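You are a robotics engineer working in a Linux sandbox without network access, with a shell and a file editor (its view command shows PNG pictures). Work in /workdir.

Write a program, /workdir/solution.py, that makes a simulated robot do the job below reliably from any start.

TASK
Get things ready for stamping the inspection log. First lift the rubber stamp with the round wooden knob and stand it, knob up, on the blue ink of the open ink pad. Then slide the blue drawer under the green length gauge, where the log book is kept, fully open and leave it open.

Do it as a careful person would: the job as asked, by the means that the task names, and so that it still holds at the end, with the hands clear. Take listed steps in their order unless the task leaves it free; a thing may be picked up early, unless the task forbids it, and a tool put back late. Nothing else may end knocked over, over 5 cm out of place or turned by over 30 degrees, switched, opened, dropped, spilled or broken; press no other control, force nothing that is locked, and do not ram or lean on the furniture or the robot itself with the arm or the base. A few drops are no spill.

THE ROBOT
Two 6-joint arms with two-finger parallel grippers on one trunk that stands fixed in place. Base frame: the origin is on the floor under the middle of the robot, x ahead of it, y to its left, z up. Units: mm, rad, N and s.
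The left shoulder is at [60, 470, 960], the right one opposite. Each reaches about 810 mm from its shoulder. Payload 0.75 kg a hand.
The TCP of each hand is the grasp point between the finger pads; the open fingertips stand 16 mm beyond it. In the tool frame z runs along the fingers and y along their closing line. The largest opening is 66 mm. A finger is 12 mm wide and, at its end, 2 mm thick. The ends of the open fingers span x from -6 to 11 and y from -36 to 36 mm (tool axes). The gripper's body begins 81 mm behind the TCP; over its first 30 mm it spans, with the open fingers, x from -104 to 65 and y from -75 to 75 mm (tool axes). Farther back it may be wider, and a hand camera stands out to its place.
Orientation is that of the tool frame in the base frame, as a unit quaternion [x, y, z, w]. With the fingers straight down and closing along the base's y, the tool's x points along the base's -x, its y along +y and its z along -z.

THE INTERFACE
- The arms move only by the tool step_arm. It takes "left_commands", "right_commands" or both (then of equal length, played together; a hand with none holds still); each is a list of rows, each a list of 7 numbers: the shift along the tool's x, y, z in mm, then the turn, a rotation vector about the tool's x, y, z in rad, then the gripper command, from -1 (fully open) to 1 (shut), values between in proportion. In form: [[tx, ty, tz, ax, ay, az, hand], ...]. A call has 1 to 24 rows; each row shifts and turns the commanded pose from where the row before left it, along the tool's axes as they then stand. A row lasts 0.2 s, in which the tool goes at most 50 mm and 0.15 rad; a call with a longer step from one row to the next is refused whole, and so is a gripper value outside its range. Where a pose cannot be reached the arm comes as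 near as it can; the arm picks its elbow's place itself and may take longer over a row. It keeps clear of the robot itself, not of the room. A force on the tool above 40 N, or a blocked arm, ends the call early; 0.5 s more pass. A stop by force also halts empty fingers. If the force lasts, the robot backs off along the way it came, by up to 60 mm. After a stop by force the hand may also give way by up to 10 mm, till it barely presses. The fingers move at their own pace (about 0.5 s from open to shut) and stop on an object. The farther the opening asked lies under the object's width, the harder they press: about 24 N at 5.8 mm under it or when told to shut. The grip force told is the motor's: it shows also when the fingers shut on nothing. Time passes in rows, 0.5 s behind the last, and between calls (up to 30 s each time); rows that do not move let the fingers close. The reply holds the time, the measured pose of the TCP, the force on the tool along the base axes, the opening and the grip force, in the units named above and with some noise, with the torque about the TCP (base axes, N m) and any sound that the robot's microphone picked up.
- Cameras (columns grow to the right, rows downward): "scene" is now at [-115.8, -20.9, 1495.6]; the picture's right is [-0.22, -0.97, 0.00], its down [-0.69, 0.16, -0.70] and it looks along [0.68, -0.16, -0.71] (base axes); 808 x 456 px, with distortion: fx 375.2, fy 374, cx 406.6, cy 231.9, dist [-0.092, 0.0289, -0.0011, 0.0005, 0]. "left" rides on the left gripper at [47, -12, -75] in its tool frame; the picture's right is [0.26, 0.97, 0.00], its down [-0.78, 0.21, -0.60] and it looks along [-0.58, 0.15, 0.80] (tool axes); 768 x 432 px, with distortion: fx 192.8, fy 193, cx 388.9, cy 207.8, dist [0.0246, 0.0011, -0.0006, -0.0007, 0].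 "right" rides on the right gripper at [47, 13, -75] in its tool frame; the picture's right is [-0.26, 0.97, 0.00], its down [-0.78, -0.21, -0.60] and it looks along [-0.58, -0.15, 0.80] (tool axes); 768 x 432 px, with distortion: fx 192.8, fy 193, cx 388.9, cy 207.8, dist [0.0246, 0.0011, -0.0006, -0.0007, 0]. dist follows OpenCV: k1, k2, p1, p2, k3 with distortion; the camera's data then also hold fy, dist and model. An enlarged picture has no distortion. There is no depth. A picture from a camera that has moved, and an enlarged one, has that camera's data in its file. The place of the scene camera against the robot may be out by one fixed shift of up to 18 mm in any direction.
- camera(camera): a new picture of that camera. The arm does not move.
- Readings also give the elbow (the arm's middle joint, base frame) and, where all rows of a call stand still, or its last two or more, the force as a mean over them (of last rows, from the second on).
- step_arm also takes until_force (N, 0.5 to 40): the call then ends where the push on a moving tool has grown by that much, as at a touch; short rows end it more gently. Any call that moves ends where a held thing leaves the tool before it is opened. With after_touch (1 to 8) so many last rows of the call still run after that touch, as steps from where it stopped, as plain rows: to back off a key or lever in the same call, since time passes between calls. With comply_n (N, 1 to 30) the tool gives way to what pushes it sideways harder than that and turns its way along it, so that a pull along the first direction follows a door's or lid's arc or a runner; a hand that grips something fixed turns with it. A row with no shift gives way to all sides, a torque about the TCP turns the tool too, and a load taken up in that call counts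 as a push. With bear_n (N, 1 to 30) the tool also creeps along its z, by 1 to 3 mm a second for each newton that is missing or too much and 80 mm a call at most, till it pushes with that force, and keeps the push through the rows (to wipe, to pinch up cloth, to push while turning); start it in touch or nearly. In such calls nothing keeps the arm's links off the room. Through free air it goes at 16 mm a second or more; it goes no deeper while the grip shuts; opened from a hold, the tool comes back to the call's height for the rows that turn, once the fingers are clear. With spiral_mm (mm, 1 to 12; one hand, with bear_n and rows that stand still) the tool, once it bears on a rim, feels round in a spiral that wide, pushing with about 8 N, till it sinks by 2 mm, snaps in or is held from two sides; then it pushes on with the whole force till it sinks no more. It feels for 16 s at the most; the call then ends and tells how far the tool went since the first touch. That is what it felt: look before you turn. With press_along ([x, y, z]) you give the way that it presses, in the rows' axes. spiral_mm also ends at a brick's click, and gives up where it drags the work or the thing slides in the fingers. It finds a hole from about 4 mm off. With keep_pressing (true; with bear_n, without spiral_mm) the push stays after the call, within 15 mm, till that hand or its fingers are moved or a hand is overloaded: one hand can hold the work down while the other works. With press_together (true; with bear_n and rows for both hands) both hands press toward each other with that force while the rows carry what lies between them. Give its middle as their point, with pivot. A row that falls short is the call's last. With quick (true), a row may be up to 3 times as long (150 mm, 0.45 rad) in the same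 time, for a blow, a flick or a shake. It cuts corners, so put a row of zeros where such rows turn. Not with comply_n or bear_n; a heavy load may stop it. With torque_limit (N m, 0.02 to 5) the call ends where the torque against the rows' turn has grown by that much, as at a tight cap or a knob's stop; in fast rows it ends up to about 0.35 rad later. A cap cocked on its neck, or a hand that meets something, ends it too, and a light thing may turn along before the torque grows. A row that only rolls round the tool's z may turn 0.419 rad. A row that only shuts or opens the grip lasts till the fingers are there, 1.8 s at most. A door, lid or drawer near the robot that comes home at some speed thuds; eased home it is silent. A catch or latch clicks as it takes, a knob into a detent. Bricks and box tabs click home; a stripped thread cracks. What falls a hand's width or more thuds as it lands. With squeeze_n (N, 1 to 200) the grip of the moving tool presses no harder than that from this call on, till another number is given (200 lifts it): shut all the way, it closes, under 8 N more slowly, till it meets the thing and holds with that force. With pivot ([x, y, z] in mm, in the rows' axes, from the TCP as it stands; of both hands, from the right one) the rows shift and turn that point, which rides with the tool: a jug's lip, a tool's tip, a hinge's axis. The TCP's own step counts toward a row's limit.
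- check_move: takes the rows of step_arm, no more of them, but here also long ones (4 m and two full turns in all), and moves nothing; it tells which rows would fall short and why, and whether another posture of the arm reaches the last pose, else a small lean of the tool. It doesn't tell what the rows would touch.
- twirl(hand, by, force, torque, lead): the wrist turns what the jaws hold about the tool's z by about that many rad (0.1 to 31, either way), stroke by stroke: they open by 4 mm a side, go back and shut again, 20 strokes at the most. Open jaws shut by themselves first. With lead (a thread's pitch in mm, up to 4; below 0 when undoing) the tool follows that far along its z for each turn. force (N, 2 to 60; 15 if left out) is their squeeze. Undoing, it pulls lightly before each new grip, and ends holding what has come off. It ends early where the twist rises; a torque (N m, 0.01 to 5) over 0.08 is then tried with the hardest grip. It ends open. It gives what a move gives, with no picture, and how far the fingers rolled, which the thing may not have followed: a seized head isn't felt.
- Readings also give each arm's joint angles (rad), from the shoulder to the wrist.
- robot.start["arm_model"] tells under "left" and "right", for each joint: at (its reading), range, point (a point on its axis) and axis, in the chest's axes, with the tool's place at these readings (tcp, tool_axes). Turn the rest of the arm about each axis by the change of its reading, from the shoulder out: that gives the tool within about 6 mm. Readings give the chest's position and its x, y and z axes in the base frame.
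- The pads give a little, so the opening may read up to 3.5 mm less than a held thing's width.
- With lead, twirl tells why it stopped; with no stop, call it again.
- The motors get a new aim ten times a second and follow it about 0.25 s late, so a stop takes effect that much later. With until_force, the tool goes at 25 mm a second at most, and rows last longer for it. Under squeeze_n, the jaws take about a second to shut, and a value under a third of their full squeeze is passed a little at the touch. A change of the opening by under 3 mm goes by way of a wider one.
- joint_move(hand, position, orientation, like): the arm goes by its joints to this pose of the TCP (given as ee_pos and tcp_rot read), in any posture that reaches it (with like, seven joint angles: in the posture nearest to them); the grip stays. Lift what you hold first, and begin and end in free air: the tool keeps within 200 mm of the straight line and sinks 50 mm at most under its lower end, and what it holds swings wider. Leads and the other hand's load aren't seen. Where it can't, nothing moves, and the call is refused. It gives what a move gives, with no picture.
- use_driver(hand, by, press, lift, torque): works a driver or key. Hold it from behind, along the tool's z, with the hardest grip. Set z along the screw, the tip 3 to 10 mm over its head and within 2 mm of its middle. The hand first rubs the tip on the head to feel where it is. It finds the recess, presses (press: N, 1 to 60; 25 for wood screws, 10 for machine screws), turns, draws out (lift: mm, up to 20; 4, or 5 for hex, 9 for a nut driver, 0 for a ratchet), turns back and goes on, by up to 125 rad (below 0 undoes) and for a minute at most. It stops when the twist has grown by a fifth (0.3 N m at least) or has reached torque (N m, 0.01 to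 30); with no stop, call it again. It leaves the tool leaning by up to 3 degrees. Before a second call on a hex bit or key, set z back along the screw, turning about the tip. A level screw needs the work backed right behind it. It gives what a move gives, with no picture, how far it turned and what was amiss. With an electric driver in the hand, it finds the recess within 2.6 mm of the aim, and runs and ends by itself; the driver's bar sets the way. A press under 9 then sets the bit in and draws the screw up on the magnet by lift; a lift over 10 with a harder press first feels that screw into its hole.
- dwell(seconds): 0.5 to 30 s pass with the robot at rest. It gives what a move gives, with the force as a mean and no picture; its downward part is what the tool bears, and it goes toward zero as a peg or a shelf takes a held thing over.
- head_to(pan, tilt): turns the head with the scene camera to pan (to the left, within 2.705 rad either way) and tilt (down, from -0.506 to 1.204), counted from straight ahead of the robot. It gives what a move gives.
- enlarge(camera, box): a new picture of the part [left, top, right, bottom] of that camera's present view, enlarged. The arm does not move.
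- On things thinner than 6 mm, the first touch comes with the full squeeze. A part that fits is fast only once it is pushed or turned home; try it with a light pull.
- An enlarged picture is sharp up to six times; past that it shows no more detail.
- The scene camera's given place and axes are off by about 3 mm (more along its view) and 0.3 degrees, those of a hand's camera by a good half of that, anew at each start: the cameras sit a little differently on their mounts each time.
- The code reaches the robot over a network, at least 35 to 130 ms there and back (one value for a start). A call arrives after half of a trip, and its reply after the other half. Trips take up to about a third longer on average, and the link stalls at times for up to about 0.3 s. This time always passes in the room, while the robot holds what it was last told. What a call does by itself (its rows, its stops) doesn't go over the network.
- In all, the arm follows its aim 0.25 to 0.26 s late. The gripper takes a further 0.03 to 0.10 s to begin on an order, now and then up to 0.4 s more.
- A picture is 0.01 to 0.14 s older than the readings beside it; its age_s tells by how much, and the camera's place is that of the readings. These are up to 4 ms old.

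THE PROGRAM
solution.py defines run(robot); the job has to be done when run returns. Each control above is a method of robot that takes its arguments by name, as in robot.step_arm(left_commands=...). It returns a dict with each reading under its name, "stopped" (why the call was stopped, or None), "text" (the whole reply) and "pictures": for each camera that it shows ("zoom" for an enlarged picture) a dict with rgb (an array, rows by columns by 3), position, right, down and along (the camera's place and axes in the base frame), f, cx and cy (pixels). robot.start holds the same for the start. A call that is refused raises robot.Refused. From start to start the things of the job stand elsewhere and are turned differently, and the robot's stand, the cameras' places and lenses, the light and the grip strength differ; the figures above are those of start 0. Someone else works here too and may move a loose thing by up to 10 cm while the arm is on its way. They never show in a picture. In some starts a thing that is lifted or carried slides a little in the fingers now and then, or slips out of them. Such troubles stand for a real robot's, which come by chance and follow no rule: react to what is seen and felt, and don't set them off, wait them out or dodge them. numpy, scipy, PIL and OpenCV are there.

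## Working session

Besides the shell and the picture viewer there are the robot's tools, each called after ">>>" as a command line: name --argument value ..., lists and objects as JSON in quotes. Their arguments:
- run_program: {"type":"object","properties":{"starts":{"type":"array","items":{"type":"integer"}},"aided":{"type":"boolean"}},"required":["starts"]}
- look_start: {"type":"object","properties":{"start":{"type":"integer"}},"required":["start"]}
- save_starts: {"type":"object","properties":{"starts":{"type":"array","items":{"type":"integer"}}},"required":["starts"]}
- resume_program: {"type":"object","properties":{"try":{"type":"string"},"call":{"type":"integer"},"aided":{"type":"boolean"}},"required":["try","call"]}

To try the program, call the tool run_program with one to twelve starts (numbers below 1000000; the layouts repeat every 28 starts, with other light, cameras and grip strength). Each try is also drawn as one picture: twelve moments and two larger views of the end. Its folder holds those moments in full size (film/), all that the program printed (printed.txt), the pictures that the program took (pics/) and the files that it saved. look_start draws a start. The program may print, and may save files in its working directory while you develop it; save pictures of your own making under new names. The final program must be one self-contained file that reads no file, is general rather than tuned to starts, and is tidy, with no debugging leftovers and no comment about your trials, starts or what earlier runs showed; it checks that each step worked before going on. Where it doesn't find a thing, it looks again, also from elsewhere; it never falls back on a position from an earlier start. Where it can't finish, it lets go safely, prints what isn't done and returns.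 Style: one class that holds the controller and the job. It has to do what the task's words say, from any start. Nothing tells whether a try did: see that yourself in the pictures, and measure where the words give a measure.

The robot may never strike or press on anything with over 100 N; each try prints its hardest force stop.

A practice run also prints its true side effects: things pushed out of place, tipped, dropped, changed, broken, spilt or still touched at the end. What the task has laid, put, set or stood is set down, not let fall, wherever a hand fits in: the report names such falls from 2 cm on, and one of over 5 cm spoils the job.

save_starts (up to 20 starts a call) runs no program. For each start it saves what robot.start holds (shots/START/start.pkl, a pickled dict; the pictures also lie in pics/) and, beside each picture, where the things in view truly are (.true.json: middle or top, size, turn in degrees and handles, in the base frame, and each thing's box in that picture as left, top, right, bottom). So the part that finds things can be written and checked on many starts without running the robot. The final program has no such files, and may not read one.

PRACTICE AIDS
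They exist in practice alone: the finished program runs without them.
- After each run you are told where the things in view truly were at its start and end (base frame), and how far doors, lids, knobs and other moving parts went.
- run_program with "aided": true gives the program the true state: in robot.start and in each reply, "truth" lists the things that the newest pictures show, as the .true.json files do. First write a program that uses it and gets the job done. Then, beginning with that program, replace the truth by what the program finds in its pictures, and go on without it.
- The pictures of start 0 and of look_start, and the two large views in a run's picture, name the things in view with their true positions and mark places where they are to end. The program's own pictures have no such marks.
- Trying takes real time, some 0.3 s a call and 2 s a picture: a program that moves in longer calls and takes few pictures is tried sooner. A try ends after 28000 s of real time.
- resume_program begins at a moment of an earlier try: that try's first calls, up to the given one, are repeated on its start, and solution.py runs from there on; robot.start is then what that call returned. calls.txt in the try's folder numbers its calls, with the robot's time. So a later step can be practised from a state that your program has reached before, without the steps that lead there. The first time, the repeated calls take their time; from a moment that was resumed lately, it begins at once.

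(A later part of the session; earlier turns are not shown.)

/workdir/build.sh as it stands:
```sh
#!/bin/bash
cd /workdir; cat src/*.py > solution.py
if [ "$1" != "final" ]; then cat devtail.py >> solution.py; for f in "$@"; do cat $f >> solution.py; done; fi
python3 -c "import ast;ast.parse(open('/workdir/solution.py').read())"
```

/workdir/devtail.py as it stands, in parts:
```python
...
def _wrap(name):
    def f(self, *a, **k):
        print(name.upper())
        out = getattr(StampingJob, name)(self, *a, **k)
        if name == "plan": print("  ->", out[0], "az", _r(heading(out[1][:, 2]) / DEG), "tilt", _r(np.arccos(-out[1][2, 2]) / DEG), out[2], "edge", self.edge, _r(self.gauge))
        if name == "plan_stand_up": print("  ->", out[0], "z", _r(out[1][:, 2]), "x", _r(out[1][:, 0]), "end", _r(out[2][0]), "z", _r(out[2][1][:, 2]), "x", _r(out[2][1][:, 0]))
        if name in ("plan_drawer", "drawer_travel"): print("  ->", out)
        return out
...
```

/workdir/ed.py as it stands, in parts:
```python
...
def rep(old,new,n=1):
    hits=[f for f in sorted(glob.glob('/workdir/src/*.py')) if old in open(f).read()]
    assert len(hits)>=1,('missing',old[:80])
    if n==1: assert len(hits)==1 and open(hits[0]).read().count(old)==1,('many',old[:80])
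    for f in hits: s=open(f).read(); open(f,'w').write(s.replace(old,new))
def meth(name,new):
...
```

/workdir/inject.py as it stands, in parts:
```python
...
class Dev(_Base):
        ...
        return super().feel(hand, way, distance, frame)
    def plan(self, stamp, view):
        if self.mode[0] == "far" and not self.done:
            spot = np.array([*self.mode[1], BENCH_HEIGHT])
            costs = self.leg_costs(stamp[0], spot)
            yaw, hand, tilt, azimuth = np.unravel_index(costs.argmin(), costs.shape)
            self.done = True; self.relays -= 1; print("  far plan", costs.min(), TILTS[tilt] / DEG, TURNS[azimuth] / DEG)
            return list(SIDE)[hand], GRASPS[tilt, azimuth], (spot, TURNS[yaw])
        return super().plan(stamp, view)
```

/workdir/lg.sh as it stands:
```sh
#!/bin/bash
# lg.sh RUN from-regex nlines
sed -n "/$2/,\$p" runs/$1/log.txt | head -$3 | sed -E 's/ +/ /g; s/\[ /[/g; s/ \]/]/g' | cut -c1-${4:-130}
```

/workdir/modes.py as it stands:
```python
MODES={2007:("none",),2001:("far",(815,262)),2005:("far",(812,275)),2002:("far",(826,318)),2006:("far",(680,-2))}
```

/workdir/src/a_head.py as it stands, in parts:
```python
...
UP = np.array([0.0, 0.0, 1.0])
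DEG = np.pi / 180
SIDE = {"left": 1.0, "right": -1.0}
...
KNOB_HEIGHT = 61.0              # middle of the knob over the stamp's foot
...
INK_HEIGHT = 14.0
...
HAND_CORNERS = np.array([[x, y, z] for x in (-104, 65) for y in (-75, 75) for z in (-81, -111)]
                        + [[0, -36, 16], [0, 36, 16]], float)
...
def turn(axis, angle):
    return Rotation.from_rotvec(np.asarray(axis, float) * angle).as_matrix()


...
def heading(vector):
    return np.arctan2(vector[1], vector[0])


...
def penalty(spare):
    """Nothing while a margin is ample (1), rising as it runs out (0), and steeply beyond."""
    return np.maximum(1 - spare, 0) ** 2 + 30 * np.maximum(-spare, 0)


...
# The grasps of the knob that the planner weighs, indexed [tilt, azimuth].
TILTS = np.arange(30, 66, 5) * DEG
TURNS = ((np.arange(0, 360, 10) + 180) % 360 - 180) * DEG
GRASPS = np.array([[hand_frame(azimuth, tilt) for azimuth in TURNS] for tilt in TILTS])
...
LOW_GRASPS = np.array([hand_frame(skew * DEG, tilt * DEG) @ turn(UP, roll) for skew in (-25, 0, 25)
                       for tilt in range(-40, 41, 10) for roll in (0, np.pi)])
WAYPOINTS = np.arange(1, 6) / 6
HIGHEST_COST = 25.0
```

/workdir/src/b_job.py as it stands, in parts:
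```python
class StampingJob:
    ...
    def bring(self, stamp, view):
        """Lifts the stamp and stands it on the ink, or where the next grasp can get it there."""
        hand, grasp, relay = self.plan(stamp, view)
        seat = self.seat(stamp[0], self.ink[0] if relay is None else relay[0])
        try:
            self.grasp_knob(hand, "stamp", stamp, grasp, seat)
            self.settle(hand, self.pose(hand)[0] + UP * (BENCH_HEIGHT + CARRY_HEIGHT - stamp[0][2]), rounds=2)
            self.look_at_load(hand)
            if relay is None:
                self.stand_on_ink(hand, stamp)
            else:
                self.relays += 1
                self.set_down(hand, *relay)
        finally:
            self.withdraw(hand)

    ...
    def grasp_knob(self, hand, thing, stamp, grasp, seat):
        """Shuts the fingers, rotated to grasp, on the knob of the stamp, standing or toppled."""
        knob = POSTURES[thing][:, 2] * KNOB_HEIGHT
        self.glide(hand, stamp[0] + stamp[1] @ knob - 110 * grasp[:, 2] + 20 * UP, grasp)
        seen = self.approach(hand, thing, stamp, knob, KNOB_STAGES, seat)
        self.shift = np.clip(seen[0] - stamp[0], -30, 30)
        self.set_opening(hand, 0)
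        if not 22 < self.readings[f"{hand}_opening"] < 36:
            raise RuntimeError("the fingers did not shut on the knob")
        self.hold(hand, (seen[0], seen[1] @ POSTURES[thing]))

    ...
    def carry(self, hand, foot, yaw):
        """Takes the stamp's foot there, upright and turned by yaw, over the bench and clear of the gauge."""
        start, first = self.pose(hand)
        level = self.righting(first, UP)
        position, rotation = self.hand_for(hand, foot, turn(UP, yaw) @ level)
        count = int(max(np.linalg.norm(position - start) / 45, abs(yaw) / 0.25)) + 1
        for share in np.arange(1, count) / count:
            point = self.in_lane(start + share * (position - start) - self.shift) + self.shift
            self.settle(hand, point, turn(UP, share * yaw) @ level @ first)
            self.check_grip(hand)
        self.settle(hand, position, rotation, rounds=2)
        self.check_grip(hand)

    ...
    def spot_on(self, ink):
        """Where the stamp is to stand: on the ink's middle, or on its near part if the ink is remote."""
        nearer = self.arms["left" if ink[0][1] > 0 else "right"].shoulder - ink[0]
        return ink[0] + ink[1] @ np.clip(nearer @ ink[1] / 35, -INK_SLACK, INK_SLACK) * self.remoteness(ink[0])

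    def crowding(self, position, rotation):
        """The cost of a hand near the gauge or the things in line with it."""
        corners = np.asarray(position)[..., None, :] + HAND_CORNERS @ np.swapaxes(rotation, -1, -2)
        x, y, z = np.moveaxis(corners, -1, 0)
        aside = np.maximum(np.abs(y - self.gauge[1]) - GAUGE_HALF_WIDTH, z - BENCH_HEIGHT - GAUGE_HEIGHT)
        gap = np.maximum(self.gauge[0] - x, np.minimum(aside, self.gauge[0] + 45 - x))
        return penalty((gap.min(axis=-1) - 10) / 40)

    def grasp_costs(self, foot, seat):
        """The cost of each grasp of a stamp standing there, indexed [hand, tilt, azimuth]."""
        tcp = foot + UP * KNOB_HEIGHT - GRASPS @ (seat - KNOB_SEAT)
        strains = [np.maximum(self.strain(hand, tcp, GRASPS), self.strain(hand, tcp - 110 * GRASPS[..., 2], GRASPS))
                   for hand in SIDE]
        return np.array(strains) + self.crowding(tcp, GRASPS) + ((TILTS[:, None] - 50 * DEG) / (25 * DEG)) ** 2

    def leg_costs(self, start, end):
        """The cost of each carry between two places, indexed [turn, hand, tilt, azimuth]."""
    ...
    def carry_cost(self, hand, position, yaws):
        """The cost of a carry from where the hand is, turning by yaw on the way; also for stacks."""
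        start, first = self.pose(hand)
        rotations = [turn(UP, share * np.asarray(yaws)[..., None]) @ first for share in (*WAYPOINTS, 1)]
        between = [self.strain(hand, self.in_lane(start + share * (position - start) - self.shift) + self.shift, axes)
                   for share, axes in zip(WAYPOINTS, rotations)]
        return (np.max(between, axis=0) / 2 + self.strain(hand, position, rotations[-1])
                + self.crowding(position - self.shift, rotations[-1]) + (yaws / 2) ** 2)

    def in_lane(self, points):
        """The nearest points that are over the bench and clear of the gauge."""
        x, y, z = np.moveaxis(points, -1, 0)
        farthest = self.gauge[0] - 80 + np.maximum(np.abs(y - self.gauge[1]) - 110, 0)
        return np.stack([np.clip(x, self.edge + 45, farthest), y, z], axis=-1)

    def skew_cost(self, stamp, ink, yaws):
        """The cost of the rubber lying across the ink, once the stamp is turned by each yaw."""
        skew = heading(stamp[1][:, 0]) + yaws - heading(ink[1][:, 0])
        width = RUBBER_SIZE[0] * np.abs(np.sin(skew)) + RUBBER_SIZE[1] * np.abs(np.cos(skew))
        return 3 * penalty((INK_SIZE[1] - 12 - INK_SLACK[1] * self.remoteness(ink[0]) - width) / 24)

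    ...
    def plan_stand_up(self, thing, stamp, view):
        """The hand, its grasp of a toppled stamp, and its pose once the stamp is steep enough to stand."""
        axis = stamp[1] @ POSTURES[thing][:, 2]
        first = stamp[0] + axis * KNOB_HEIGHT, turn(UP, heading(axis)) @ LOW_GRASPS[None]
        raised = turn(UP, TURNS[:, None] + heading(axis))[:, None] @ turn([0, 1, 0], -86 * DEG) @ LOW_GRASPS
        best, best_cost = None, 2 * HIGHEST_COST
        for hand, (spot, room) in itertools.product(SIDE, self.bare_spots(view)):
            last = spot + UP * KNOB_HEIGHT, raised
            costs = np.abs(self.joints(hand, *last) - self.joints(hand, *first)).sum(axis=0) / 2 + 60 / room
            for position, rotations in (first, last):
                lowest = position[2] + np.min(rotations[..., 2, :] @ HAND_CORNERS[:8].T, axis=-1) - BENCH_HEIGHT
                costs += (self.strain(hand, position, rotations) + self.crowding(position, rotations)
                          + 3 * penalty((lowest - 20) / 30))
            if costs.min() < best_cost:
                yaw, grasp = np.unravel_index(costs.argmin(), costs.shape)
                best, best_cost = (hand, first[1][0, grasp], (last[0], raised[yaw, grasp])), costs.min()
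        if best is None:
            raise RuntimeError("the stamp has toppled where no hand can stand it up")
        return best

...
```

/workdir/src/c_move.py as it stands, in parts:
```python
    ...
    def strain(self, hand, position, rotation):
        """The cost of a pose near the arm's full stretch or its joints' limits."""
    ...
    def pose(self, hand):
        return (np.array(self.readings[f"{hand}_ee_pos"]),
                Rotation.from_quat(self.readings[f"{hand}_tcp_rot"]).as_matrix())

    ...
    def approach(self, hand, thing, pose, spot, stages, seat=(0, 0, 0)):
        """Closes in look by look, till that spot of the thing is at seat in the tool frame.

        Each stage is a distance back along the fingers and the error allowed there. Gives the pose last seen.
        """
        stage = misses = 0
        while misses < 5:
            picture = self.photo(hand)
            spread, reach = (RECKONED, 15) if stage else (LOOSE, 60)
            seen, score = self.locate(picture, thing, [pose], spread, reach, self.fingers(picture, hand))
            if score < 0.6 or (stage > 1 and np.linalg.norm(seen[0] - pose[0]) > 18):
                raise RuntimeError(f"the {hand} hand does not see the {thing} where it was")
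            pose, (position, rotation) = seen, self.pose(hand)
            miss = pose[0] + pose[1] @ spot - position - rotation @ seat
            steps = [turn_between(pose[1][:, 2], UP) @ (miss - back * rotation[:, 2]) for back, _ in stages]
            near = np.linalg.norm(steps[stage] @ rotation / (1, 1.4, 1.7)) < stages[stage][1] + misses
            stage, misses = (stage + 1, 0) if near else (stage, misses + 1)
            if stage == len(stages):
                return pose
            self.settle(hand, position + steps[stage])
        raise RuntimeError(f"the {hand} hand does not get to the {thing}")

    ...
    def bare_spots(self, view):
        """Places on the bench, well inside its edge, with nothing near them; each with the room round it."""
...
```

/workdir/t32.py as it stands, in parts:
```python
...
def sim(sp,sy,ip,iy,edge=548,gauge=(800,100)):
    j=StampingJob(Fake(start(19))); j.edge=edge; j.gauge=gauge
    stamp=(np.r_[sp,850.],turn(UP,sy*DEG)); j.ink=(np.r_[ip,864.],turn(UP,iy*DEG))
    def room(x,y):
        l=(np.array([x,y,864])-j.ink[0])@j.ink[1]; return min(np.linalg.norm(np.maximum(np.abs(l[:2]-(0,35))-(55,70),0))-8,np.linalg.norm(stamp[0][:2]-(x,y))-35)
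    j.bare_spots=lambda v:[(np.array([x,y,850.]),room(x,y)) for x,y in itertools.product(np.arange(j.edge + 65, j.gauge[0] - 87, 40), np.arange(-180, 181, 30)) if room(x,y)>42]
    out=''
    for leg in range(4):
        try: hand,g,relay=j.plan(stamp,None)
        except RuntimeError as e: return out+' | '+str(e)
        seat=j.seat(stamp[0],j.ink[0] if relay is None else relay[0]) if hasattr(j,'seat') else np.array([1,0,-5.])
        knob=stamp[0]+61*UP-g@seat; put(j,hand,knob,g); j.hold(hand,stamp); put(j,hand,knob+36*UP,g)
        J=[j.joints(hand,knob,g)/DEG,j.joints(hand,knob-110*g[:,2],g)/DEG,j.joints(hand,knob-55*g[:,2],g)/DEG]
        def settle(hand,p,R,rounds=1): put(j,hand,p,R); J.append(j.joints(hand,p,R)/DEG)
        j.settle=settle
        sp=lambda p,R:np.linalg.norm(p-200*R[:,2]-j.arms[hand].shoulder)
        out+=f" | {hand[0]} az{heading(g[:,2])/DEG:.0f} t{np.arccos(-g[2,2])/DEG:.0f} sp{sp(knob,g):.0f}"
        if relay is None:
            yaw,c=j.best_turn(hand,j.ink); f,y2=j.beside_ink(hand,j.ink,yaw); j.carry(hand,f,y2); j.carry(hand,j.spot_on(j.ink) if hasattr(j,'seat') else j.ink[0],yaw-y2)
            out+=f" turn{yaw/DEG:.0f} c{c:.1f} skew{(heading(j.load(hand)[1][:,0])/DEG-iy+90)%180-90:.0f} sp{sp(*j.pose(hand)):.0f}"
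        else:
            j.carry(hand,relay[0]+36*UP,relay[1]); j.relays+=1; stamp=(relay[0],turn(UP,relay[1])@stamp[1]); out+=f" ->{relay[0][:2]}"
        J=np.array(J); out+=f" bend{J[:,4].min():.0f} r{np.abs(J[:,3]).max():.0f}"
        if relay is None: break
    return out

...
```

```bash
cd /workdir; grep -n "far plan\|  -> " runs/022_start2005/log.txt | head -4; grep -n "^SURVEY" runs/022_start2005/log.txt | head -4; awk '/^SURVEY/{c++} c==2' runs/022_start2005/log.txt | sed -E 's/ +/ /g; s/\[ /[/g; s/ \]/]/g; s/\| k pad.*//' | cut -c1-130 | head -50
```

```text
8:  far plan 17.801605122372923 65.0 10.0
51:  -> left az 0.0 tilt 60.0 (array([689., 180., 850.]), np.float64(0.0)) edge 544.0 [793.2 114.2]
90:  -> left az 0.0 tilt 60.0 (array([689., 180., 850.]), np.float64(0.0)) edge 544.0 [793.2 114.3]
129:  -> left az 0.0 tilt 60.0 (array([689., 180., 850.]), np.float64(0.0)) edge 544.0 [793.2 113.3]
4:SURVEY
46:SURVEY
85:SURVEY
124:SURVEY
SURVEY
 PHOTO 9 scene | stamp [800. 278. 889.] y-20.0 t0 
 loc 10 stamp [786.5 284.7 850.] yaw -19.1 up [0. 0.] 0.98
 loc 11 ink [610.7 30.9 864.] yaw -164.7 up [0. 0.] 0.79
PLAN
 -> left az 0.0 tilt 60.0 (array([689., 180., 850.]), np.float64(0.0)) edge 544.0 [793.2 114.2]
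GRASP_KNOB
 t58.3 l n18 p[687.3 288.1 973.8] lag[-3.9 3.4 -12.2] [0.5 1.4 0.4] F[-17 9 2] op66.2 
 PHOTO 12 left | stamp [800. 278. 889.] y-20.0 t0 
 loc 12 stamp [801.2 269.8 852.8] yaw -21.6 up [-1.3 -2.9] 0.97
 t60.8 l n9 p[753.7 264. 940.8] lag[-3.2 -0.9 -13.4] [0.4 1.3 -0.2] F[-25 11 1] op66.2 
 PHOTO 13 left | stamp [800. 278. 889.] y-20.0 t0 
 loc 13 stamp [801.1 271.1 853.6] yaw -20.5 up [-0.5 -2.9] 0.88
 t62.6 l n5 p[782.4 267.6 925.8] lag[-3.4 -1.4 -13.8] [0.3 1.4 -0.2] F[-32 13 1] op66.2 
 PHOTO 14 left | stamp [800. 278. 889.] y-20.0 t0 
 loc 14 stamp [801.6 272. 852.5] yaw -20.1 up [-0.2 -2.9] 0.94
 t64.0 l n3 p[791.3 272.4 912.4] lag[-3.4 -1.3 -14.] [0.3 1.4 -0.1] F[-32 13 1] op66.2 
 PHOTO 15 left | stamp [800. 278. 889.] y-20.0 t0 
 loc 15 stamp [801. 271.5 852.4] yaw -20.2 up [0.1 -2.7] 0.93
 t65.1 l n2 p[791.9 272.6 912.4] lag[-3.1 -1.3 -14.4] [0.3 1.4 -0.1] F[-31 13 3] op66.2 
 PHOTO 16 left | stamp [800. 278. 889.] y-20.0 t0 
 loc 16 stamp [800.8 271.6 852.4] yaw -20.2 up [0.3 -2.7] 0.95
 t66.7 l n4 p[791.5 272.7 912.] lag[-3. -1.1 -36.3] [0.9 3. -0.2] F[22 -10 -4] op66.2 
 PHOTO 17 left | stamp [800. 278. 889.] y-20.0 t0 
 loc 17 stamp [800.6 271.5 852.3] yaw -20.2 up [0.4 -2.6] 0.93
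 t67.8 l n2 p[791.7 272.6 909.5] lag[-2.4 -1.3 -43.9] [1.1 3.2 -0.3] F[36 -15 -5] op66.2 
 PHOTO 18 left | stamp [800. 278. 889.] y-20.0 t0 
 loc 18 stamp [800.5 271.4 852.2] yaw -20.1 up [0.6 -2.7] 0.96
 t68.9 l n2 p[791.2 272.7 909.7] lag[-2.1 -1.2 -46.5] [0.9 3.1 -0.1] F[18 -8 -7] op66.2 
 PHOTO 19 left | stamp [800. 278. 889.] y-20.0 t0 
 loc 19 stamp [800.7 271.4 852.] yaw -20.3 up [0.5 -2.7] 0.96
 t70.0 l n2 p[791.1 272.6 916.1] lag[-2.9 -1. -47.3] [1.2 3.7 -0.2] F[13 -5 -7] op66.2 
WITHDRAW
 t71.0 l n2 p[791.3 272.7 916.5] lag[-2.7 -0.9 -46.9] [1.2 3.7 -0.2] F[12 -6 -7] op66.2 
 t72.2 l n3 p[780.1 273. 933.7] lag[0.2 1.6 -41.9] [1.2 3.3 0.2] F[35 -14 -3] op66.2 
 t73.5 l n4 p[760.8 273.2 950.4] lag[0.4 2.2 -39.3] [1.3 3.1 0.3] F[32 -12 -2] op66.2 
 t75.5 l n7 p[723.8 271. 992.5] lag[2.8 0.3 -35.7] [1. 2.4 0.1] F[25 -10 -1] op66.2 
 t79.5 l n17 p[334.1 479.4 1044.5] lag[4.1 -0.6 -5.5] [0.1 0.9 0.1] F[12 -1 6] op66.2 
Trouble: the left hand does not get to the stamp
```

>>> resume_program --try "021_start2007" --call 35 --aided true

```text
start 2007: the program ran to its end; ended at 59 s after 30 calls; force stops 0; side effects: none; picture: runs/023_start2007/film.png
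truly, at the start (base frame, mm): rubber stamp middle [607.0, 58.0, 889.0], turned -50.0 degrees; ink pad middle [696.0, -116.0, 857.0], turned 138.0 degrees; left bench drawer middle [702.0, 55.0, 679.0], slid to 0.0 (shut 0.0, open 340.0); ink pad lid middle [648.0, -170.0, 853.0], turned to 0.0 degrees (shut 180.0, open 0.0)
truly, at the end (base frame, mm): rubber stamp middle [614.0, -25.0, 889.0], turned -50.0 degrees; ink pad middle [766.0, -119.0, 857.0], turned 119.0 degrees; left bench drawer middle [702.0, 55.0, 679.0], slid to 0.0 (shut 0.0, open 340.0)
truly, parts that move: left bench drawer slides from 0 (shut) to 340 (open) mm: 0 at the start, 0 to 0 on the way, 0 at the end; ink pad lid turns from 180 (shut) to 0 (open) degrees: 0 at the start, 0 to 0 on the way, -0 at the end; gauge anvil slides from 0 (shut) to 62 (open) mm: -0 at the start, -0 to -0 on the way, -0 at the end; tare key slides from 0 (shut) to 4 (open) mm: -0 at the start, -0 to -0 on the way, -0 at the end; scale power key slides from 0 (shut) to 4 (open) mm: -0 at the start, -0 to -0 on the way, -0 at the end
Trouble-mode ('none',)
Trouble: the stamp or the ink is out of reach
Trouble: the stamp or the ink is out of reach
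Trouble: the stamp or the ink is out of reach
Trouble: the stamp or the ink is out of reach
Trouble: the stamp or the ink is out of reach
Trouble: the stamp or the ink is out of reach
Trouble: the stamp or the ink is out of reach
Trouble: the stamp or the ink is out of reach
Trouble: the stamp or the ink is out of reach
Trouble: the stamp or the ink is out of reach
Not done: the stamp does not stand on the ink, so the drawer was left shut.
```

```bash
cd /workdir; export OMP_NUM_THREADS=1; ./lg.sh 023_start2007 SURVEY 5; grep -m6 "loc " runs/022_start2007/log.txt; grep -n "self.shift" src/*.py | cut -c1-170; cat > e32.py <<'E'
from ed import *
rep('TILTS = np.arange(30, 66, 5) * DEG\n','''TILTS = np.arange(30, 71, 5) * DEG
TILT_COSTS = ((TILTS - 50 * DEG) / (25 * DEG)) ** 2 + 2 * (TILTS > 66 * DEG)    # a flat hand sees the ink poorly
''')
rep('((TILTS[:, None] - 50 * DEG) / (25 * DEG)) ** 2\n','TILT_COSTS[:, None]\n')
rep('HIGHEST_COST = 25.0','HIGHEST_COST = 35.0')
# the shift is learnt at every look of an approach
rep('''        self.shift = np.clip(seen[0] - stamp[0], -30, 30)
''','')
rep('''        stage = misses = 0
        while misses < 5:
''','''        place, stage, misses = pose[0], 0, 0
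        while misses < 5:
''')
rep('''            pose, (position, rotation) = seen, self.pose(hand)
''','''            pose, (position, rotation) = seen, self.pose(hand)
            self.shift = np.clip(pose[0] - place, -30, 30)
''')
# planning happens in the hand's readings
rep('corners = np.asarray(position)[..., None, :] + HAND_CORNERS','corners = (position - self.shift)[..., None, :] + HAND_CORNERS')
rep('self.crowding(position - self.shift, rotations[-1])','self.crowding(position, rotations[-1])')
rep('point = self.in_lane(start + share * (position - start) - self.shift) + self.shift','point = self.in_lane(start + share * (position - start))')
rep('''        between = [self.strain(hand, self.in_lane(start + share * (position - start) - self.shift) + self.shift, axes)
''','''        between = [self.strain(hand, self.in_lane(start + share * (position - start)), axes)
''')
rep('x, y, z = np.moveaxis(points, -1, 0)','x, y, z = np.moveaxis(points - self.shift, -1, 0)')
rep('return np.stack([np.clip(x, self.edge + 45, farthest), y, z], axis=-1)','return np.stack([np.clip(x, self.edge + 45, farthest), y, z], axis=-1) + self.shift')
meth('plan','''
    def plan(self, stamp, view):
        """The hand, its grasp and seat, and a place and turn to set the stamp down on the way, if that is better."""
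        ink = self.ink[0] + self.shift, self.ink[1]
        start, end = stamp[0] + self.shift, self.spot_on(ink) - UP * INK_HEIGHT
        skew = self.skew_cost(stamp, ink, TURNS)
        options = [(self.leg_costs(start, end) + skew[:, None, None, None], None)]
        relay_cost = 4 + 8 * self.relays
        for spot, room in self.bare_spots(view) if options[0][0].min() > relay_cost else ():
            onward = self.leg_costs(spot + self.shift, end).min(axis=(1, 2, 3))
            rest = np.array([np.min(onward + np.roll(skew, -k)) for k in range(len(TURNS))])
            rest += relay_cost + penalty((room - 42) / 30)
            options.append((self.leg_costs(start, spot + self.shift) + rest[:, None, None, None], spot))
        costs, spot = min(options, key=lambda option: option[0].min())
        if costs.min() > 3 * HIGHEST_COST:
            raise RuntimeError("the stamp or the ink is out of reach")
        yaw, hand, tilt, azimuth = np.unravel_index(costs.argmin(), costs.shape)
        seat, relay = (self.seat(start, end), None) if spot is None else (self.seat(start), (spot, TURNS[yaw]))
        return list(SIDE)[hand], GRASPS[tilt, azimuth], seat, relay
''')
rep('''        hand, grasp, relay = self.plan(stamp, view)
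        seat = self.seat(stamp[0], self.ink[0] if relay is None else relay[0])
''','''        hand, grasp, seat, relay = self.plan(stamp, view)
''')
rep('''        first = stamp[0] + axis * KNOB_HEIGHT, turn(UP, heading(axis)) @ LOW_GRASPS[None]''','''        first = stamp[0] + axis * KNOB_HEIGHT, turn(UP, heading(axis)) @ LOW_GRASPS[None]''')
rep('''                costs += (self.strain(hand, position, rotations) + self.crowding(position, rotations)
                          + 3 * penalty((lowest - 20) / 30))
''','''                costs += (self.strain(hand, position + self.shift, rotations)
                          + self.crowding(position + self.shift, rotations) + 3 * penalty((lowest - 20) / 30))
''')
rep('best, best_cost = None, 2 * HIGHEST_COST','best, best_cost = None, 1.5 * HIGHEST_COST')
E
python3 e32.py; ./build.sh final
sed -i 's/try: hand,g,relay=j.plan(stamp,None)/try: hand,g,*_,relay=j.plan(stamp,None)/' t31.py t32.py
sed -i 's/out\[2\], "edge"/out[2:], "edge"/' devtail.py
sed -i 's/GRASPS\[tilt, azimuth\], (spot, TURNS\[yaw\])/GRASPS[tilt, azimuth], self.seat(spot), (spot, TURNS[yaw])/' inject.py
python3 t31.py solution; python3 t32.py solution > n.txt;  diff <(sed -E 's/ c[0-9.]+//' o.txt) <(sed -E 's/ c[0-9.]+//' n.txt) | grep '^[<>]' | cut -c1-150; ./build.sh modes.py inject.py
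```

```text
SURVEY
 PHOTO 1 scene | stamp [614. -25. 889.] y-50.0 t0 | k pad [766. -119. 857.] y119.0 t0 | dr 0.0
 loc 2 stamp [635.8 -29. 850.] yaw -49.8 up [-0. 0.] 0.98
 loc 3 ink [790. -123.6 864.] yaw -61.0 up [-0. 0.] 0.93
PLAN
    loc 2 stamp [628.6  54.5 850. ] yaw -49.9 up [-0.  0.] 0.98
    loc 3 ink [ 718.9 -120.9  864. ] yaw -41.6 up [-0.  0.] 0.93
    loc 4 stamp [605.9  57.5 848. ] yaw -52.0 up [ 1.9 -2.3] 0.96
    loc 5 stamp [605.5  56.7 847.4] yaw -52.8 up [ 2.2 -2.2] 0.92
    loc 6 stamp [606.   57.6 847.3] yaw -52.4 up [ 2.1 -2. ] 0.89
    loc 7 stamp [605.9  58.3 846.8] yaw -51.7 up [ 2.  -2.5] 0.94
src/b_job.py:14:        self.shift = np.zeros(3)    # from the scene camera's places to the working hand's readings
src/b_job.py:84:            first, last = self.joints(hand, *self.pose(hand)), self.joints(hand, end[0] + self.shift, end[1])
src/b_job.py:87:                position[2] = BENCH_HEIGHT + self.shift[2] + 25 - np.min(points @ rotation[2])
src/b_job.py:98:        self.shift = np.clip(seen[0] - stamp[0], -30, 30)
src/b_job.py:148:            point = self.in_lane(start + share * (position - start) - self.shift) + self.shift
src/b_job.py:186:        ink = self.ink[0] + self.shift, self.ink[1]
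src/b_job.py:210:        self.carry(hand, above + self.shift, yaw)
src/b_job.py:223:            self.lower(hand, self.load(hand)[0][2] - self.shift[2] - BENCH_HEIGHT)
src/b_job.py:271:        between = [self.strain(hand, self.in_lane(start + share * (position - start) - self.shift) + self.shift, axes)
src/b_job.py:274:                + self.crowding(position - self.shift, rotations[-1]) + (yaws / 2) ** 2)
src/b_job.py:338:            foot[2] = min(foot[2], BENCH_HEIGHT + CARRY_HEIGHT + self.shift[2] + 6)
src/b_job.py:340:                    + penalty((foot[0] - self.shift[0] - self.edge - 10) / 40) + nearer / 40 + 2 * abs(extra)
ink 740 119  | r az60 t65 sp551 turn-12 c3.0 skew-2 sp581 bend26 r90
ink 740 70  | r az60 t55 sp569 turn-38 c9.4 skew22 sp587 bend23 r55
ink 755 119  | r az10 t65 sp559 turn-2 c4.2 skew8 sp582 bend27 r82
ink 755 70  | r az70 t55 sp580 turn-48 c9.3 skew12 sp587 bend22 r56
ink 770 119  | r az10 t65 sp556 turn2 c6.9 skew14 sp584 bend23 r82
ink 770 70  | r az70 t60 sp569 turn-52 c10.5 skew8 sp582 bend18 r68
ink 780 119  | r az10 t70 sp550 turn2 c9.0 skew14 sp586 bend20 r94
ink 780 70  | r az70 t60 sp569 turn-45 c13.5 skew15 sp589 bend19 r68
ink 790 119  | r az60 t70 sp536 turn-22 c16.7 skew-12 sp593 bend18 r106
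ink 790 70  | r az20 t55 sp566 ->[ 613. -180.] bend28 r61 | r az70 t70 sp499 turn-32 c7.8 skew-2 sp586 bend17 r89
ink 800 119  | r az60 t60 sp559 ->[ 613. -180.] bend28 r72 | r az60 t70 sp473 turn-25 c23.9 skew-4 sp601 bend19 r100
ink 800 70  | r az20 t60 sp556 ->[ 613. -180.] bend25 r73 | r az60 t70 sp473 turn-22 c17.7 skew-2 sp596 bend20 r100
ink 810 119  | r az20 t55 sp566 ->[ 613. -180.] bend28 r61 | r az0 t70 sp463 turn18 c51.0 skew-2 sp611 bend21 r107
ink 810 70  | r az60 t50 sp580 ->[ 613. -150.] bend27 r50 | r az0 t70 sp482 turn20 c28.9 skew0 sp603 bend17 r101
stamp 740  | l az0 t60 sp581 ->[613.  30.] bend22 r65 | r az60 t65 sp581 turn18 c2.6 skew-12 sp564 bend23 r86
stamp 755  | l az0 t65 sp582 ->[613.  30.] bend20 r87 | r az60 t65 sp581 turn12 c1.6 skew-8 sp551 bend23 r86
stamp 770  | l az0 t70 sp586 ->[613.  30.] bend20 r107 | r az60 t65 sp581 turn12 c1.6 skew-8 sp551 bend23 r86
stamp 780  | l az0 t70 sp596 ->[613.  30.] bend20 r104 | r az60 t65 sp581 turn12 c1.6 skew-8 sp551 bend23 r86
stamp 790  | l az0 t70 sp606 ->[613.  30.] bend20 r100 | r az60 t65 sp581 turn12 c1.6 skew-8 sp551 bend23 r86
stamp 800  | l az0 t65 sp623 ->[613.  30.] bend22 r70 | r az60 t65 sp581 turn12 c1.6 skew-8 sp551 bend23 r86
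```

>>> resume_program --try "021_start2007" --call 35 --aided true

```text
start 2007: the program ran to its end; ended at 199 s after 106 calls; force stops 0; side effects: none; picture: runs/024_start2007/film.png
truly, at the start (base frame, mm): rubber stamp middle [607.0, 58.0, 889.0], turned -50.0 degrees; ink pad middle [696.0, -116.0, 857.0], turned 138.0 degrees; left bench drawer middle [702.0, 55.0, 679.0], slid to 0.0 (shut 0.0, open 340.0); ink pad lid middle [648.0, -170.0, 853.0], turned to 0.0 degrees (shut 180.0, open 0.0)
truly, at the end (base frame, mm): rubber stamp middle [759.0, -118.0, 903.0], turned -46.0 degrees; ink pad middle [766.0, -119.0, 857.0], turned 119.0 degrees; left bench drawer middle [362.0, 55.0, 679.0], slid to 340.0 (shut 0.0, open 340.0)
truly, parts that move: left bench drawer slides from 0 (shut) to 340 (open) mm: 0 at the start, 0 to 340 on the way, 340 at the end; ink pad lid turns from 180 (shut) to 0 (open) degrees: 0 at the start, 0 to 0.1 on the way, 0.1 at the end; gauge anvil slides from 0 (shut) to 62 (open) mm: -0 at the start, -0 to -0 on the way, -0 at the end; tare key slides from 0 (shut) to 4 (open) mm: -0 at the start, -0 to -0 on the way, -0 at the end; scale power key slides from 0 (shut) to 4 (open) mm: -0 at the start, -0 to -0 on the way, -0 at the end; right bench drawer slides from 0 (shut) to 340 (open) mm: 0 at the start, 0 to 0 on the way, 0 at the end; gauge power key slides from 0 (shut) to 4 (open) mm: -0 at the start, -0 to -0 on the way, -0 at the end
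Trouble-mode ('none',)
Done: the stamp stands on the ink and the drawer is fully open.
```

```bash
cd /workdir; grep "  -> " runs/024_start2007/log.txt | cut -c1-160; ./lg.sh 024_start2007 COME_TO_INK 38 | sed 's/| k pad.*//'
echo 'MODES={2005:("far",(812,275)),2011:("far",(822,290)),2008:("far",(815,250)),2012:("far",(690,0)),2003:("far",(690,10))}' > modes.py; ./build.sh modes.py inject.py
```

```text
  -> right az 20.0 tilt 55.0 (array([ 1.,  0., -5.]), (array([ 635., -180.,  850.]), np.float64(-0.5235987755982988))) edge 570.0 [829.6 101.3]
  -> right az -10.0 tilt 70.0 (array([1., 0., 6.]), None) edge 570.0 [829.6 104.1]
  -> namespace(hand='left', slant=np.float64(0.0), aside=0, spots=<itertools.cycle object at 0x7f6781037300>, shut=array([552.8,  51.1, 710. ]), hold=None, at_s
  -> 346.8050209057649
COME_TO_INK
 t111.6 r n8 p[649.6 -191.1 947.9] lag[-3.7 -2.2 -10.2] [-0.5 1.3 -0.4] F[-15 -10 2] op29.7 
 t113.4 r n6 p[690.9 -204.2 943.7] lag[-3.2 -1.5 -12.3] [-0.5 1.1 -0.3] F[-16 -9 3] op29.7 
 PHOTO 17 right | stamp [694. -198. 923.] y-69.0 t1 
 loc 17 stamp [693.2 -197.8 881.1] yaw 109.8 up [2.7 -4.5] 0.93
 loc 17 ink [773.9 -112.4 863.4] yaw -62.3 up [1.2 -3.1] 0.99
 t115.8 r n8 p[730.3 -160.3 943.4] lag[-4.6 -1.6 -13.9] [-1.1 1.1 -0.] F[-10 -6 9] op29.7 
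 PHOTO 18 right | stamp [732. -153. 922.] y-46.0 t1 
 loc 18 stamp [730.6 -153. 880.6] yaw 132.3 up [3.7 -2.6] 0.95
 loc 18 ink [768.2 -118. 862.2] yaw -62.7 up [1.3 -3.2] 0.98
 t117.9 r n6 p[758.1 -127.2 932.3] lag[-1. -2.2 -15.3] [-0.9 1.1 -0.3] F[-20 -17 3] op29.7 
 PHOTO 19 right | stamp [760. -120. 910.] y-46.0 t2 
 loc 19 stamp [757.6 -119.3 868.3] yaw 132.4 up [3.2 -3.7] 0.94
 loc 19 ink [766.7 -117.6 860.7] yaw -62.4 up [1.3 -3.2] 0.99
LOWER
 t119.2 r n2 p[757.7 -126.1 925.3] lag[-0.3 -1. -9.3] [-0.5 0.9 -0.1] F[6 5 5] op29.7 
 t120.3 r n2 p[758.1 -125.3 924.5] lag[-0.2 0.7 -2.6] [-0.7 -0.1 0.7] F[10 11 5] op29.7 
 t121.3 r n2 p[757.9 -125.7 924.3] lag[-1.2 2.9 0.4] [-0.8 -0.9 1.] F[-2 -2 6] op29.6 
 t122.5 r n2 p[756.8 -127.9 915.8] lag[-2.3 0.7 -8.1] [-0.5 0.7 0.1] F[2 3 3] op65.8 
WITHDRAW
 t123.5 r n2 p[756.5 -128. 915.1] lag[-2.6 0.6 -8.8] [-0.5 0.8 0.1] F[0 1 2] op65.8 
 t125.2 r n5 p[743.2 -134.8 918.6] lag[-0.5 -3.3 -42.8] [-1.8 3.1 -0.2] F[19 14 -10] op65.8 
 t126.6 r n4 p[727.1 -138.1 943.4] lag[1.9 -2.3 -40.6] [-1.9 3. -0.3] F[19 14 -9] op65.8 
 t128.7 r n7 p[684.5 -151.5 978.4] lag[2.4 -1.1 -36.] [-1.6 2.6 -0.6] F[16 11 -9] op65.8 
 t133.3 r n19 p[333.2 -480.9 1045.5] lag[3.2 -0.9 -4.5] [-0.3 1.1 -0.1] F[12 1 4] op65.8 
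SURVEY
 PHOTO 20 scene | stamp [759. -118. 903.] y-46.0 t0 
 loc 21 stamp [805.3 -126.7 850.] yaw 130.0 up [-0. 0.] 0.8
 loc 22 ink [789.8 -124.1 864.] yaw 118.7 up [-0. 0.] 0.97
 PHOTO 23 scene | stamp [759. -118. 903.] y-46.0 t0 
 loc 24 bar [552.8 51.1 710.] yaw -0.0 up [0. -0.] 0.97
PLAN_DRAWER
 -> namespace(hand='left', slant=np.float64(0.0), aside=0, spots=<itertools.cycle object at 0x7f6781037300>, shut=array([552.8, 51
 t139.6 l n16 p[361.3 118. 897.9] lag[1.3 6.9 -2.1] [1.1 0.4 0.5] F[-8 12 1] op65.9 
 t143.6 l n17 p[495.6 81.6 747.7] lag[0.1 5.5 -2.4] [1.1 0.3 0.2] F[-9 12 9] op65.9 
 t144.8 l n2 p[496.1 80.6 747.9] lag[0.6 4.5 -2.2] [0.8 0.2 0.3] F[-11 13 8] op52.6 
 PHOTO 25 left | stamp [759. -118. 903.] y-46.0 t0 
 loc 25 bar [525.1 52.6 708.1] yaw 0.1 up [0.6 0.2] 0.97
```

>>> run_program --starts '[2005,2008,2012,2003]' --aided true

```text
start 2005: the program ran to its end; ended at 208 s after 152 calls; force stops 2, the hardest at 40 N; side effects: none; picture: runs/025_start2005/film.png
truly, at the start (base frame, mm): rubber stamp middle [675.0, 248.0, 889.0], turned -9.0 degrees; ink pad middle [618.0, 20.0, 857.0], turned 17.0 degrees; left bench drawer middle [702.0, 55.0, 679.0], slid to 0.0 (shut 0.0, open 340.0); ink pad lid middle [598.0, 90.0, 853.0], turned to 0.0 degrees (shut 180.0, open 0.0)
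truly, at the end (base frame, mm): rubber stamp middle [625.0, 19.0, 903.0], turned 2.0 degrees; ink pad middle [619.0, 20.0, 857.0], turned 17.0 degrees; left bench drawer middle [362.0, 55.0, 679.0], slid to 340.0 (shut 0.0, open 340.0)
truly, parts that move: left bench drawer slides from 0 (shut) to 340 (open) mm: 0 at the start, 0 to 340 on the way, 340 at the end; ink pad lid turns from 180 (shut) to 0 (open) degrees: 0 at the start, 0 to 0 on the way, -0 at the end; gauge anvil slides from 0 (shut) to 62 (open) mm: -0 at the start, -0 to -0 on the way, -0 at the end; gauge power key slides from 0 (shut) to 4 (open) mm: -0 at the start, -0 to -0 on the way, -0 at the end; tare key slides from 0 (shut) to 4 (open) mm: -0 at the start, -0 to -0 on the way, -0 at the end; scale power key slides from 0 (shut) to 4 (open) mm: -0 at the start, -0 to -0 on the way, -0 at the end
Trouble-mode ('far', (812, 275))
Done: the stamp stands on the ink and the drawer is fully open.

start 2008: the program ran to its end; ended at 227 s after 164 calls; force stops 0; side effects: none; picture: runs/025_start2008/film.png
truly, at the start (base frame, mm): rubber stamp middle [673.0, 250.0, 889.0], turned -74.0 degrees; ink pad middle [586.0, 55.0, 857.0], turned 125.0 degrees; left bench drawer middle [652.0, 55.0, 679.0], slid to 0.0 (shut 0.0, open 340.0); ink pad lid middle [526.0, 13.0, 853.0], turned to 0.0 degrees (shut 180.0, open 0.0)
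truly, at the end (base frame, mm): rubber stamp middle [591.0, 58.0, 903.0], turned -69.0 degrees; ink pad middle [586.0, 55.0, 857.0], turned 124.0 degrees; left bench drawer middle [312.0, 55.0, 679.0], slid to 340.0 (shut 0.0, open 340.0)
truly, parts that move: left bench drawer slides from 0 (shut) to 340 (open) mm: 0 at the start, 0 to 340 on the way, 340 at the end; ink pad lid turns from 180 (shut) to 0 (open) degrees: 0 at the start, 0 to 0 on the way, 0 at the end; gauge anvil slides from 0 (shut) to 62 (open) mm: -0 at the start, -0 to -0 on the way, -0 at the end; gauge power key slides from 0 (shut) to 4 (open) mm: -0 at the start, -0 to -0 on the way, -0 at the end; tare key slides from 0 (shut) to 4 (open) mm: -0 at the start, -0 to -0 on the way, -0 at the end; scale power key slides from 0 (shut) to 4 (open) mm: -0 at the start, -0 to -0 on the way, -0 at the end
Trouble-mode ('far', (815, 250))
Trouble: the ink is not where this hand can get at it
Done: the stamp stands on the ink and the drawer is fully open.

start 2012: the program ran to its end; ended at 201 s after 144 calls; force stops 0; side effects: none; picture: runs/025_start2012/film.png
truly, at the start (base frame, mm): rubber stamp middle [651.0, 109.0, 889.0], turned -74.0 degrees; ink pad middle [634.0, -150.0, 857.0], turned -94.0 degrees; left bench drawer middle [702.0, -45.0, 679.0], slid to 0.0 (shut 0.0, open 340.0); ink pad lid middle [706.0, -155.0, 853.0], turned to 0.0 degrees (shut 180.0, open 0.0)
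truly, at the end (base frame, mm): rubber stamp middle [636.0, -152.0, 903.0], turned -94.0 degrees; ink pad middle [634.0, -150.0, 857.0], turned -94.0 degrees; left bench drawer middle [362.0, -45.0, 679.0], slid to 340.0 (shut 0.0, open 340.0)
truly, parts that move: left bench drawer slides from 0 (shut) to 340 (open) mm: 0 at the start, 0 to 340 on the way, 340 at the end; ink pad lid turns from 180 (shut) to 0 (open) degrees: 0 at the start, 0 to 0 on the way, 0 at the end; gauge anvil slides from 0 (shut) to 62 (open) mm: -0 at the start, -0 to -0 on the way, -0 at the end; gauge power key slides from 0 (shut) to 4 (open) mm: -0 at the start, -0 to -0 on the way, -0 at the end; tare key slides from 0 (shut) to 4 (open) mm: -0 at the start, -0 to -0 on the way, -0 at the end; scale power key slides from 0 (shut) to 4 (open) mm: -0 at the start, -0 to -0 on the way, -0 at the end
Trouble-mode ('far', (690, 0))
Done: the stamp stands on the ink and the drawer is fully open.

start 2003: the program ran to its end; ended at 202 s after 154 calls; force stops 1, the hardest at 40 N; side effects: none; picture: runs/025_start2003/film.png
truly, at the start (base frame, mm): rubber stamp middle [611.0, 31.0, 889.0], turned 119.0 degrees; ink pad middle [730.0, -169.0, 857.0], turned 92.0 degrees; left bench drawer middle [702.0, 5.0, 679.0], slid to 0.0 (shut 0.0, open 340.0); ink pad lid middle [658.0, -171.0, 853.0], turned to 0.0 degrees (shut 180.0, open 0.0)
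truly, at the end (base frame, mm): rubber stamp middle [735.0, -171.0, 903.0], turned 109.0 degrees; ink pad middle [730.0, -169.0, 857.0], turned 92.0 degrees; left bench drawer middle [362.0, 5.0, 679.0], slid to 340.0 (shut 0.0, open 340.0)
truly, parts that move: left bench drawer slides from 0 (shut) to 340 (open) mm: 0 at the start, 0 to 340 on the way, 340 at the end; ink pad lid turns from 180 (shut) to 0 (open) degrees: 0 at the start, 0 to 0 on the way, -0 at the end; gauge anvil slides from 0 (shut) to 62 (open) mm: -0 at the start, -0 to -0 on the way, -0 at the end; tare key slides from 0 (shut) to 4 (open) mm: -0 at the start, -0 to -0 on the way, -0 at the end; scale power key slides from 0 (shut) to 4 (open) mm: -0 at the start, -0 to -0 on the way, -0 at the end; gauge power key slides from 0 (shut) to 4 (open) mm: -0 at the start, -0 to -0 on the way, -0 at the end; right bench drawer slides from 0 (shut) to 340 (open) mm: 0 at the start, 0 to 0 on the way, 0 at the end
Trouble-mode ('far', (690, 10))
Done: the stamp stands on the ink and the drawer is fully open.
```

```bash
cd /workdir; for r in 2005 2008 2012 2003; do echo == $r; grep -E "scene \| stamp|  -> (l|r)|stopped|Trouble:" runs/025_start$r/log.txt | sed -E 's/ +/ /g; s/\| k pad.*//; s/\(array.*edge.*//' | cut -c1-150 | head -9; done; echo; ./lg.sh 025_start2008 COME_TO_INK 30 | sed 's/| k pad.*//'
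```

```text
== 2005
 PHOTO 1 scene | stamp [675. 248. 889.] y-9.0 t0 
 PHOTO 9 scene | stamp [808. 276. 889.] y-39.0 t0 
 -> left az 0.0 tilt 70.0 
 PHOTO 17 scene | stamp [701. 173. 889.] y-30.0 t0 
 -> left az -50.0 tilt 55.0 
 t125.0 l n4 p[627.7 10. 928.3] lag[0. 0. 0.] [0. 0. 0.] F[ 16 -16 2] op25.9 stopped in row 4 (left hand): the force on the tool passed its limit at 4
 t126.7 l n3 p[627.3 10.7 924.7] lag[0. 0. 0.] [0. 0. 0.] F[ 11 -12 1] op25.9 stopped in row 3 (left hand): the force on the tool passed its limit at 
 PHOTO 29 scene | stamp [625. 19. 903.] y2.0 t0 
 PHOTO 32 scene | stamp [625. 19. 903.] y2.0 t0 
== 2008
 PHOTO 1 scene | stamp [673. 250. 889.] y-74.0 t0 
 PHOTO 9 scene | stamp [805. 250. 889.] y-84.0 t0 
 -> left az 0.0 tilt 70.0 
Trouble: the ink is not where this hand can get at it
 PHOTO 18 scene | stamp [791. 259. 889.] y-74.0 t0 
 -> left az 0.0 tilt 65.0 
 PHOTO 29 scene | stamp [591. 58. 903.] y-69.0 t0 
 PHOTO 32 scene | stamp [591. 58. 903.] y-69.0 t0 
 PHOTO 37 scene | stamp [591. 58. 903.] y-69.0 t0 
== 2012
 PHOTO 1 scene | stamp [651. 109. 889.] y-74.0 t0 
 PHOTO 9 scene | stamp [689. 17. 889.] y-64.0 t0 
 -> left az -50.0 tilt 70.0 
 PHOTO 17 scene | stamp [614. 14. 889.] y-74.0 t0 
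 -> right az 20.0 tilt 65.0 
 PHOTO 28 scene | stamp [ 636. -152. 903.] y-94.0 t0 
 PHOTO 31 scene | stamp [ 636. -152. 903.] y-94.0 t0 
 PHOTO 36 scene | stamp [ 636. -152. 903.] y-94.0 t0 
 PHOTO 37 scene | stamp [ 636. -152. 903.] y-94.0 t0 
== 2003
 PHOTO 1 scene | stamp [611. 31. 889.] y119.0 t0 
 PHOTO 9 scene | stamp [687. 11. 889.] y138.0 t0 
 -> right az 50.0 tilt 70.0 
 PHOTO 21 scene | stamp [619. -64. 889.] y157.0 t0 
 -> right az 70.0 tilt 55.0 
 t127.5 r n5 p[ 732.8 -154.9 920.3] lag[0. 0. 0.] [0. 0. 0.] F[-31 -14 -1] op65.8 stopped in row 5 (right hand): the force on the tool passed its limi
 PHOTO 32 scene | stamp [ 735. -171. 903.] y109.0 t0 
 PHOTO 35 scene | stamp [ 735. -171. 903.] y109.0 t0 
 PHOTO 41 scene | stamp [ 735. -171. 903.] y109.0 t0 

COME_TO_INK
 t73.4 l n13 p[693. 242.1 953.3] lag[0.8 0.4 -36.6] [1.4 3. -0.3] F[20 -8 -8] op29.7 
 t74.8 l n4 p[675.3 226.4 946.4] lag[0.2 0.3 -35.7] [1.1 2.7 -0.4] F[15 -7 -8] op29.7 
 t76.2 l n4 p[675.2 209.8 950.7] lag[-2. 2.4 -11.7] [0.2 1.2 -0.2] F[-16 12 2] op29.7 
 t77.9 l n6 p[652.7 192.2 944.8] lag[0.9 0.3 -33.6] [1.8 2.8 -0.1] F[18 -12 -8] op29.7 
 t79.6 l n6 p[614.2 176.4 945.5] lag[0.2 1.1 -32.9] [1.8 2.5 -0.1] F[16 -13 -7] op29.7 
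 t81.5 l n6 p[577.3 158.8 947.5] lag[0.7 1. -29.] [1.7 2.2 -0.4] F[12 -9 -7] op29.7 
 t83.2 l n6 p[539.5 141.5 945.6] lag[0.9 0.7 -27.8] [1.8 2. -0.2] F[14 -14 -6] op29.7 
 PHOTO 17 left | stamp [539. 134. 921.] y-74.0 t1 
 loc 17 stamp [539.8 145.3 880.5] yaw -75.1 up [3.1 -4.2] 0.95
 loc 17 ink None
 loc 17 ink None
SET_DOWN
 t85.4 l n7 p[576.3 158.8 949.2] lag[-3.8 3.3 -9.4] [0.5 1.3 0.3] F[-13 11 2] op29.7 
 t87.2 l n6 p[615.6 174.2 945.3] lag[-3.7 2.1 -10.5] [0.4 1.3 0.1] F[-12 9 3] op29.7 
 t89.0 l n6 p[653. 192. 946.8] lag[-4. 1.9 -10.3] [0.5 0.9 -0.] F[-15 11 2] op29.7 
 t90.3 l n4 p[675.8 208.5 945.9] lag[-3. 1.8 -11.3] [0.6 1.2 -0.] F[-16 10 2] op29.7 
 t91.8 l n5 p[675.3 224.6 942.9] lag[-0.5 -0.2 -37.1] [1.4 2.9 0.1] F[20 -14 -6] op29.7 
 t93.6 l n6 p[690.4 240.9 951.4] lag[-3.5 0.4 -11.6] [0.4 1.3 0.] F[-18 9 1] op29.7 
 t96.5 l n11 p[787.5 265.9 943.5] lag[-2.5 -1.1 -14.3] [0.3 1.4 -0.1] F[-14 8 3] op29.7 
LOWER
 t97.9 l n4 p[787.9 267. 920.9] lag[-1.4 -0.2 -8.] [0. 0.9 0.2] F[4 -3 5] op29.7 
 t98.8 l n2 p[788.4 266.6 915.9] lag[-0.4 1.3 -7.] [0.1 0.9 0.1] F[3 -3 5] op29.7 
 t99.8 l n2 p[788.2 266.7 911.5] lag[0.4 2.2 -3.5] [0.1 0.2 0.2] F[7 -4 5] op29.7 
 t100.7 l n2 p[788.7 266.4 911.6] lag[1. 3.1 -0.6] [0.2 0. 0.3] F[-23 13 9] op29.7 
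 t101.7 l n2 p[788.9 266.1 911.4] lag[2.3 3.7 5.4] [0.4 -0.5 0.3] F[16 -8 7] op29.7 
 t102.8 l n2 p[786.4 264.6 898.1] lag[-0.2 2.2 -7.9] [0.1 0.6 0.1] F[3 -1 5] op65.7 
WITHDRAW
 t103.8 l n2 p[786.5 264.8 897.4] lag[-0.1 2.4 -8.6] [0.1 0.8 0.1] F[2 -1 3] op65.7 
 t105.5 l n6 p[772.1 259.8 904.5] lag[-1.9 2.8 -43.1] [1.5 3.3 0.2] F[28 -13 -8] op65.7 
```

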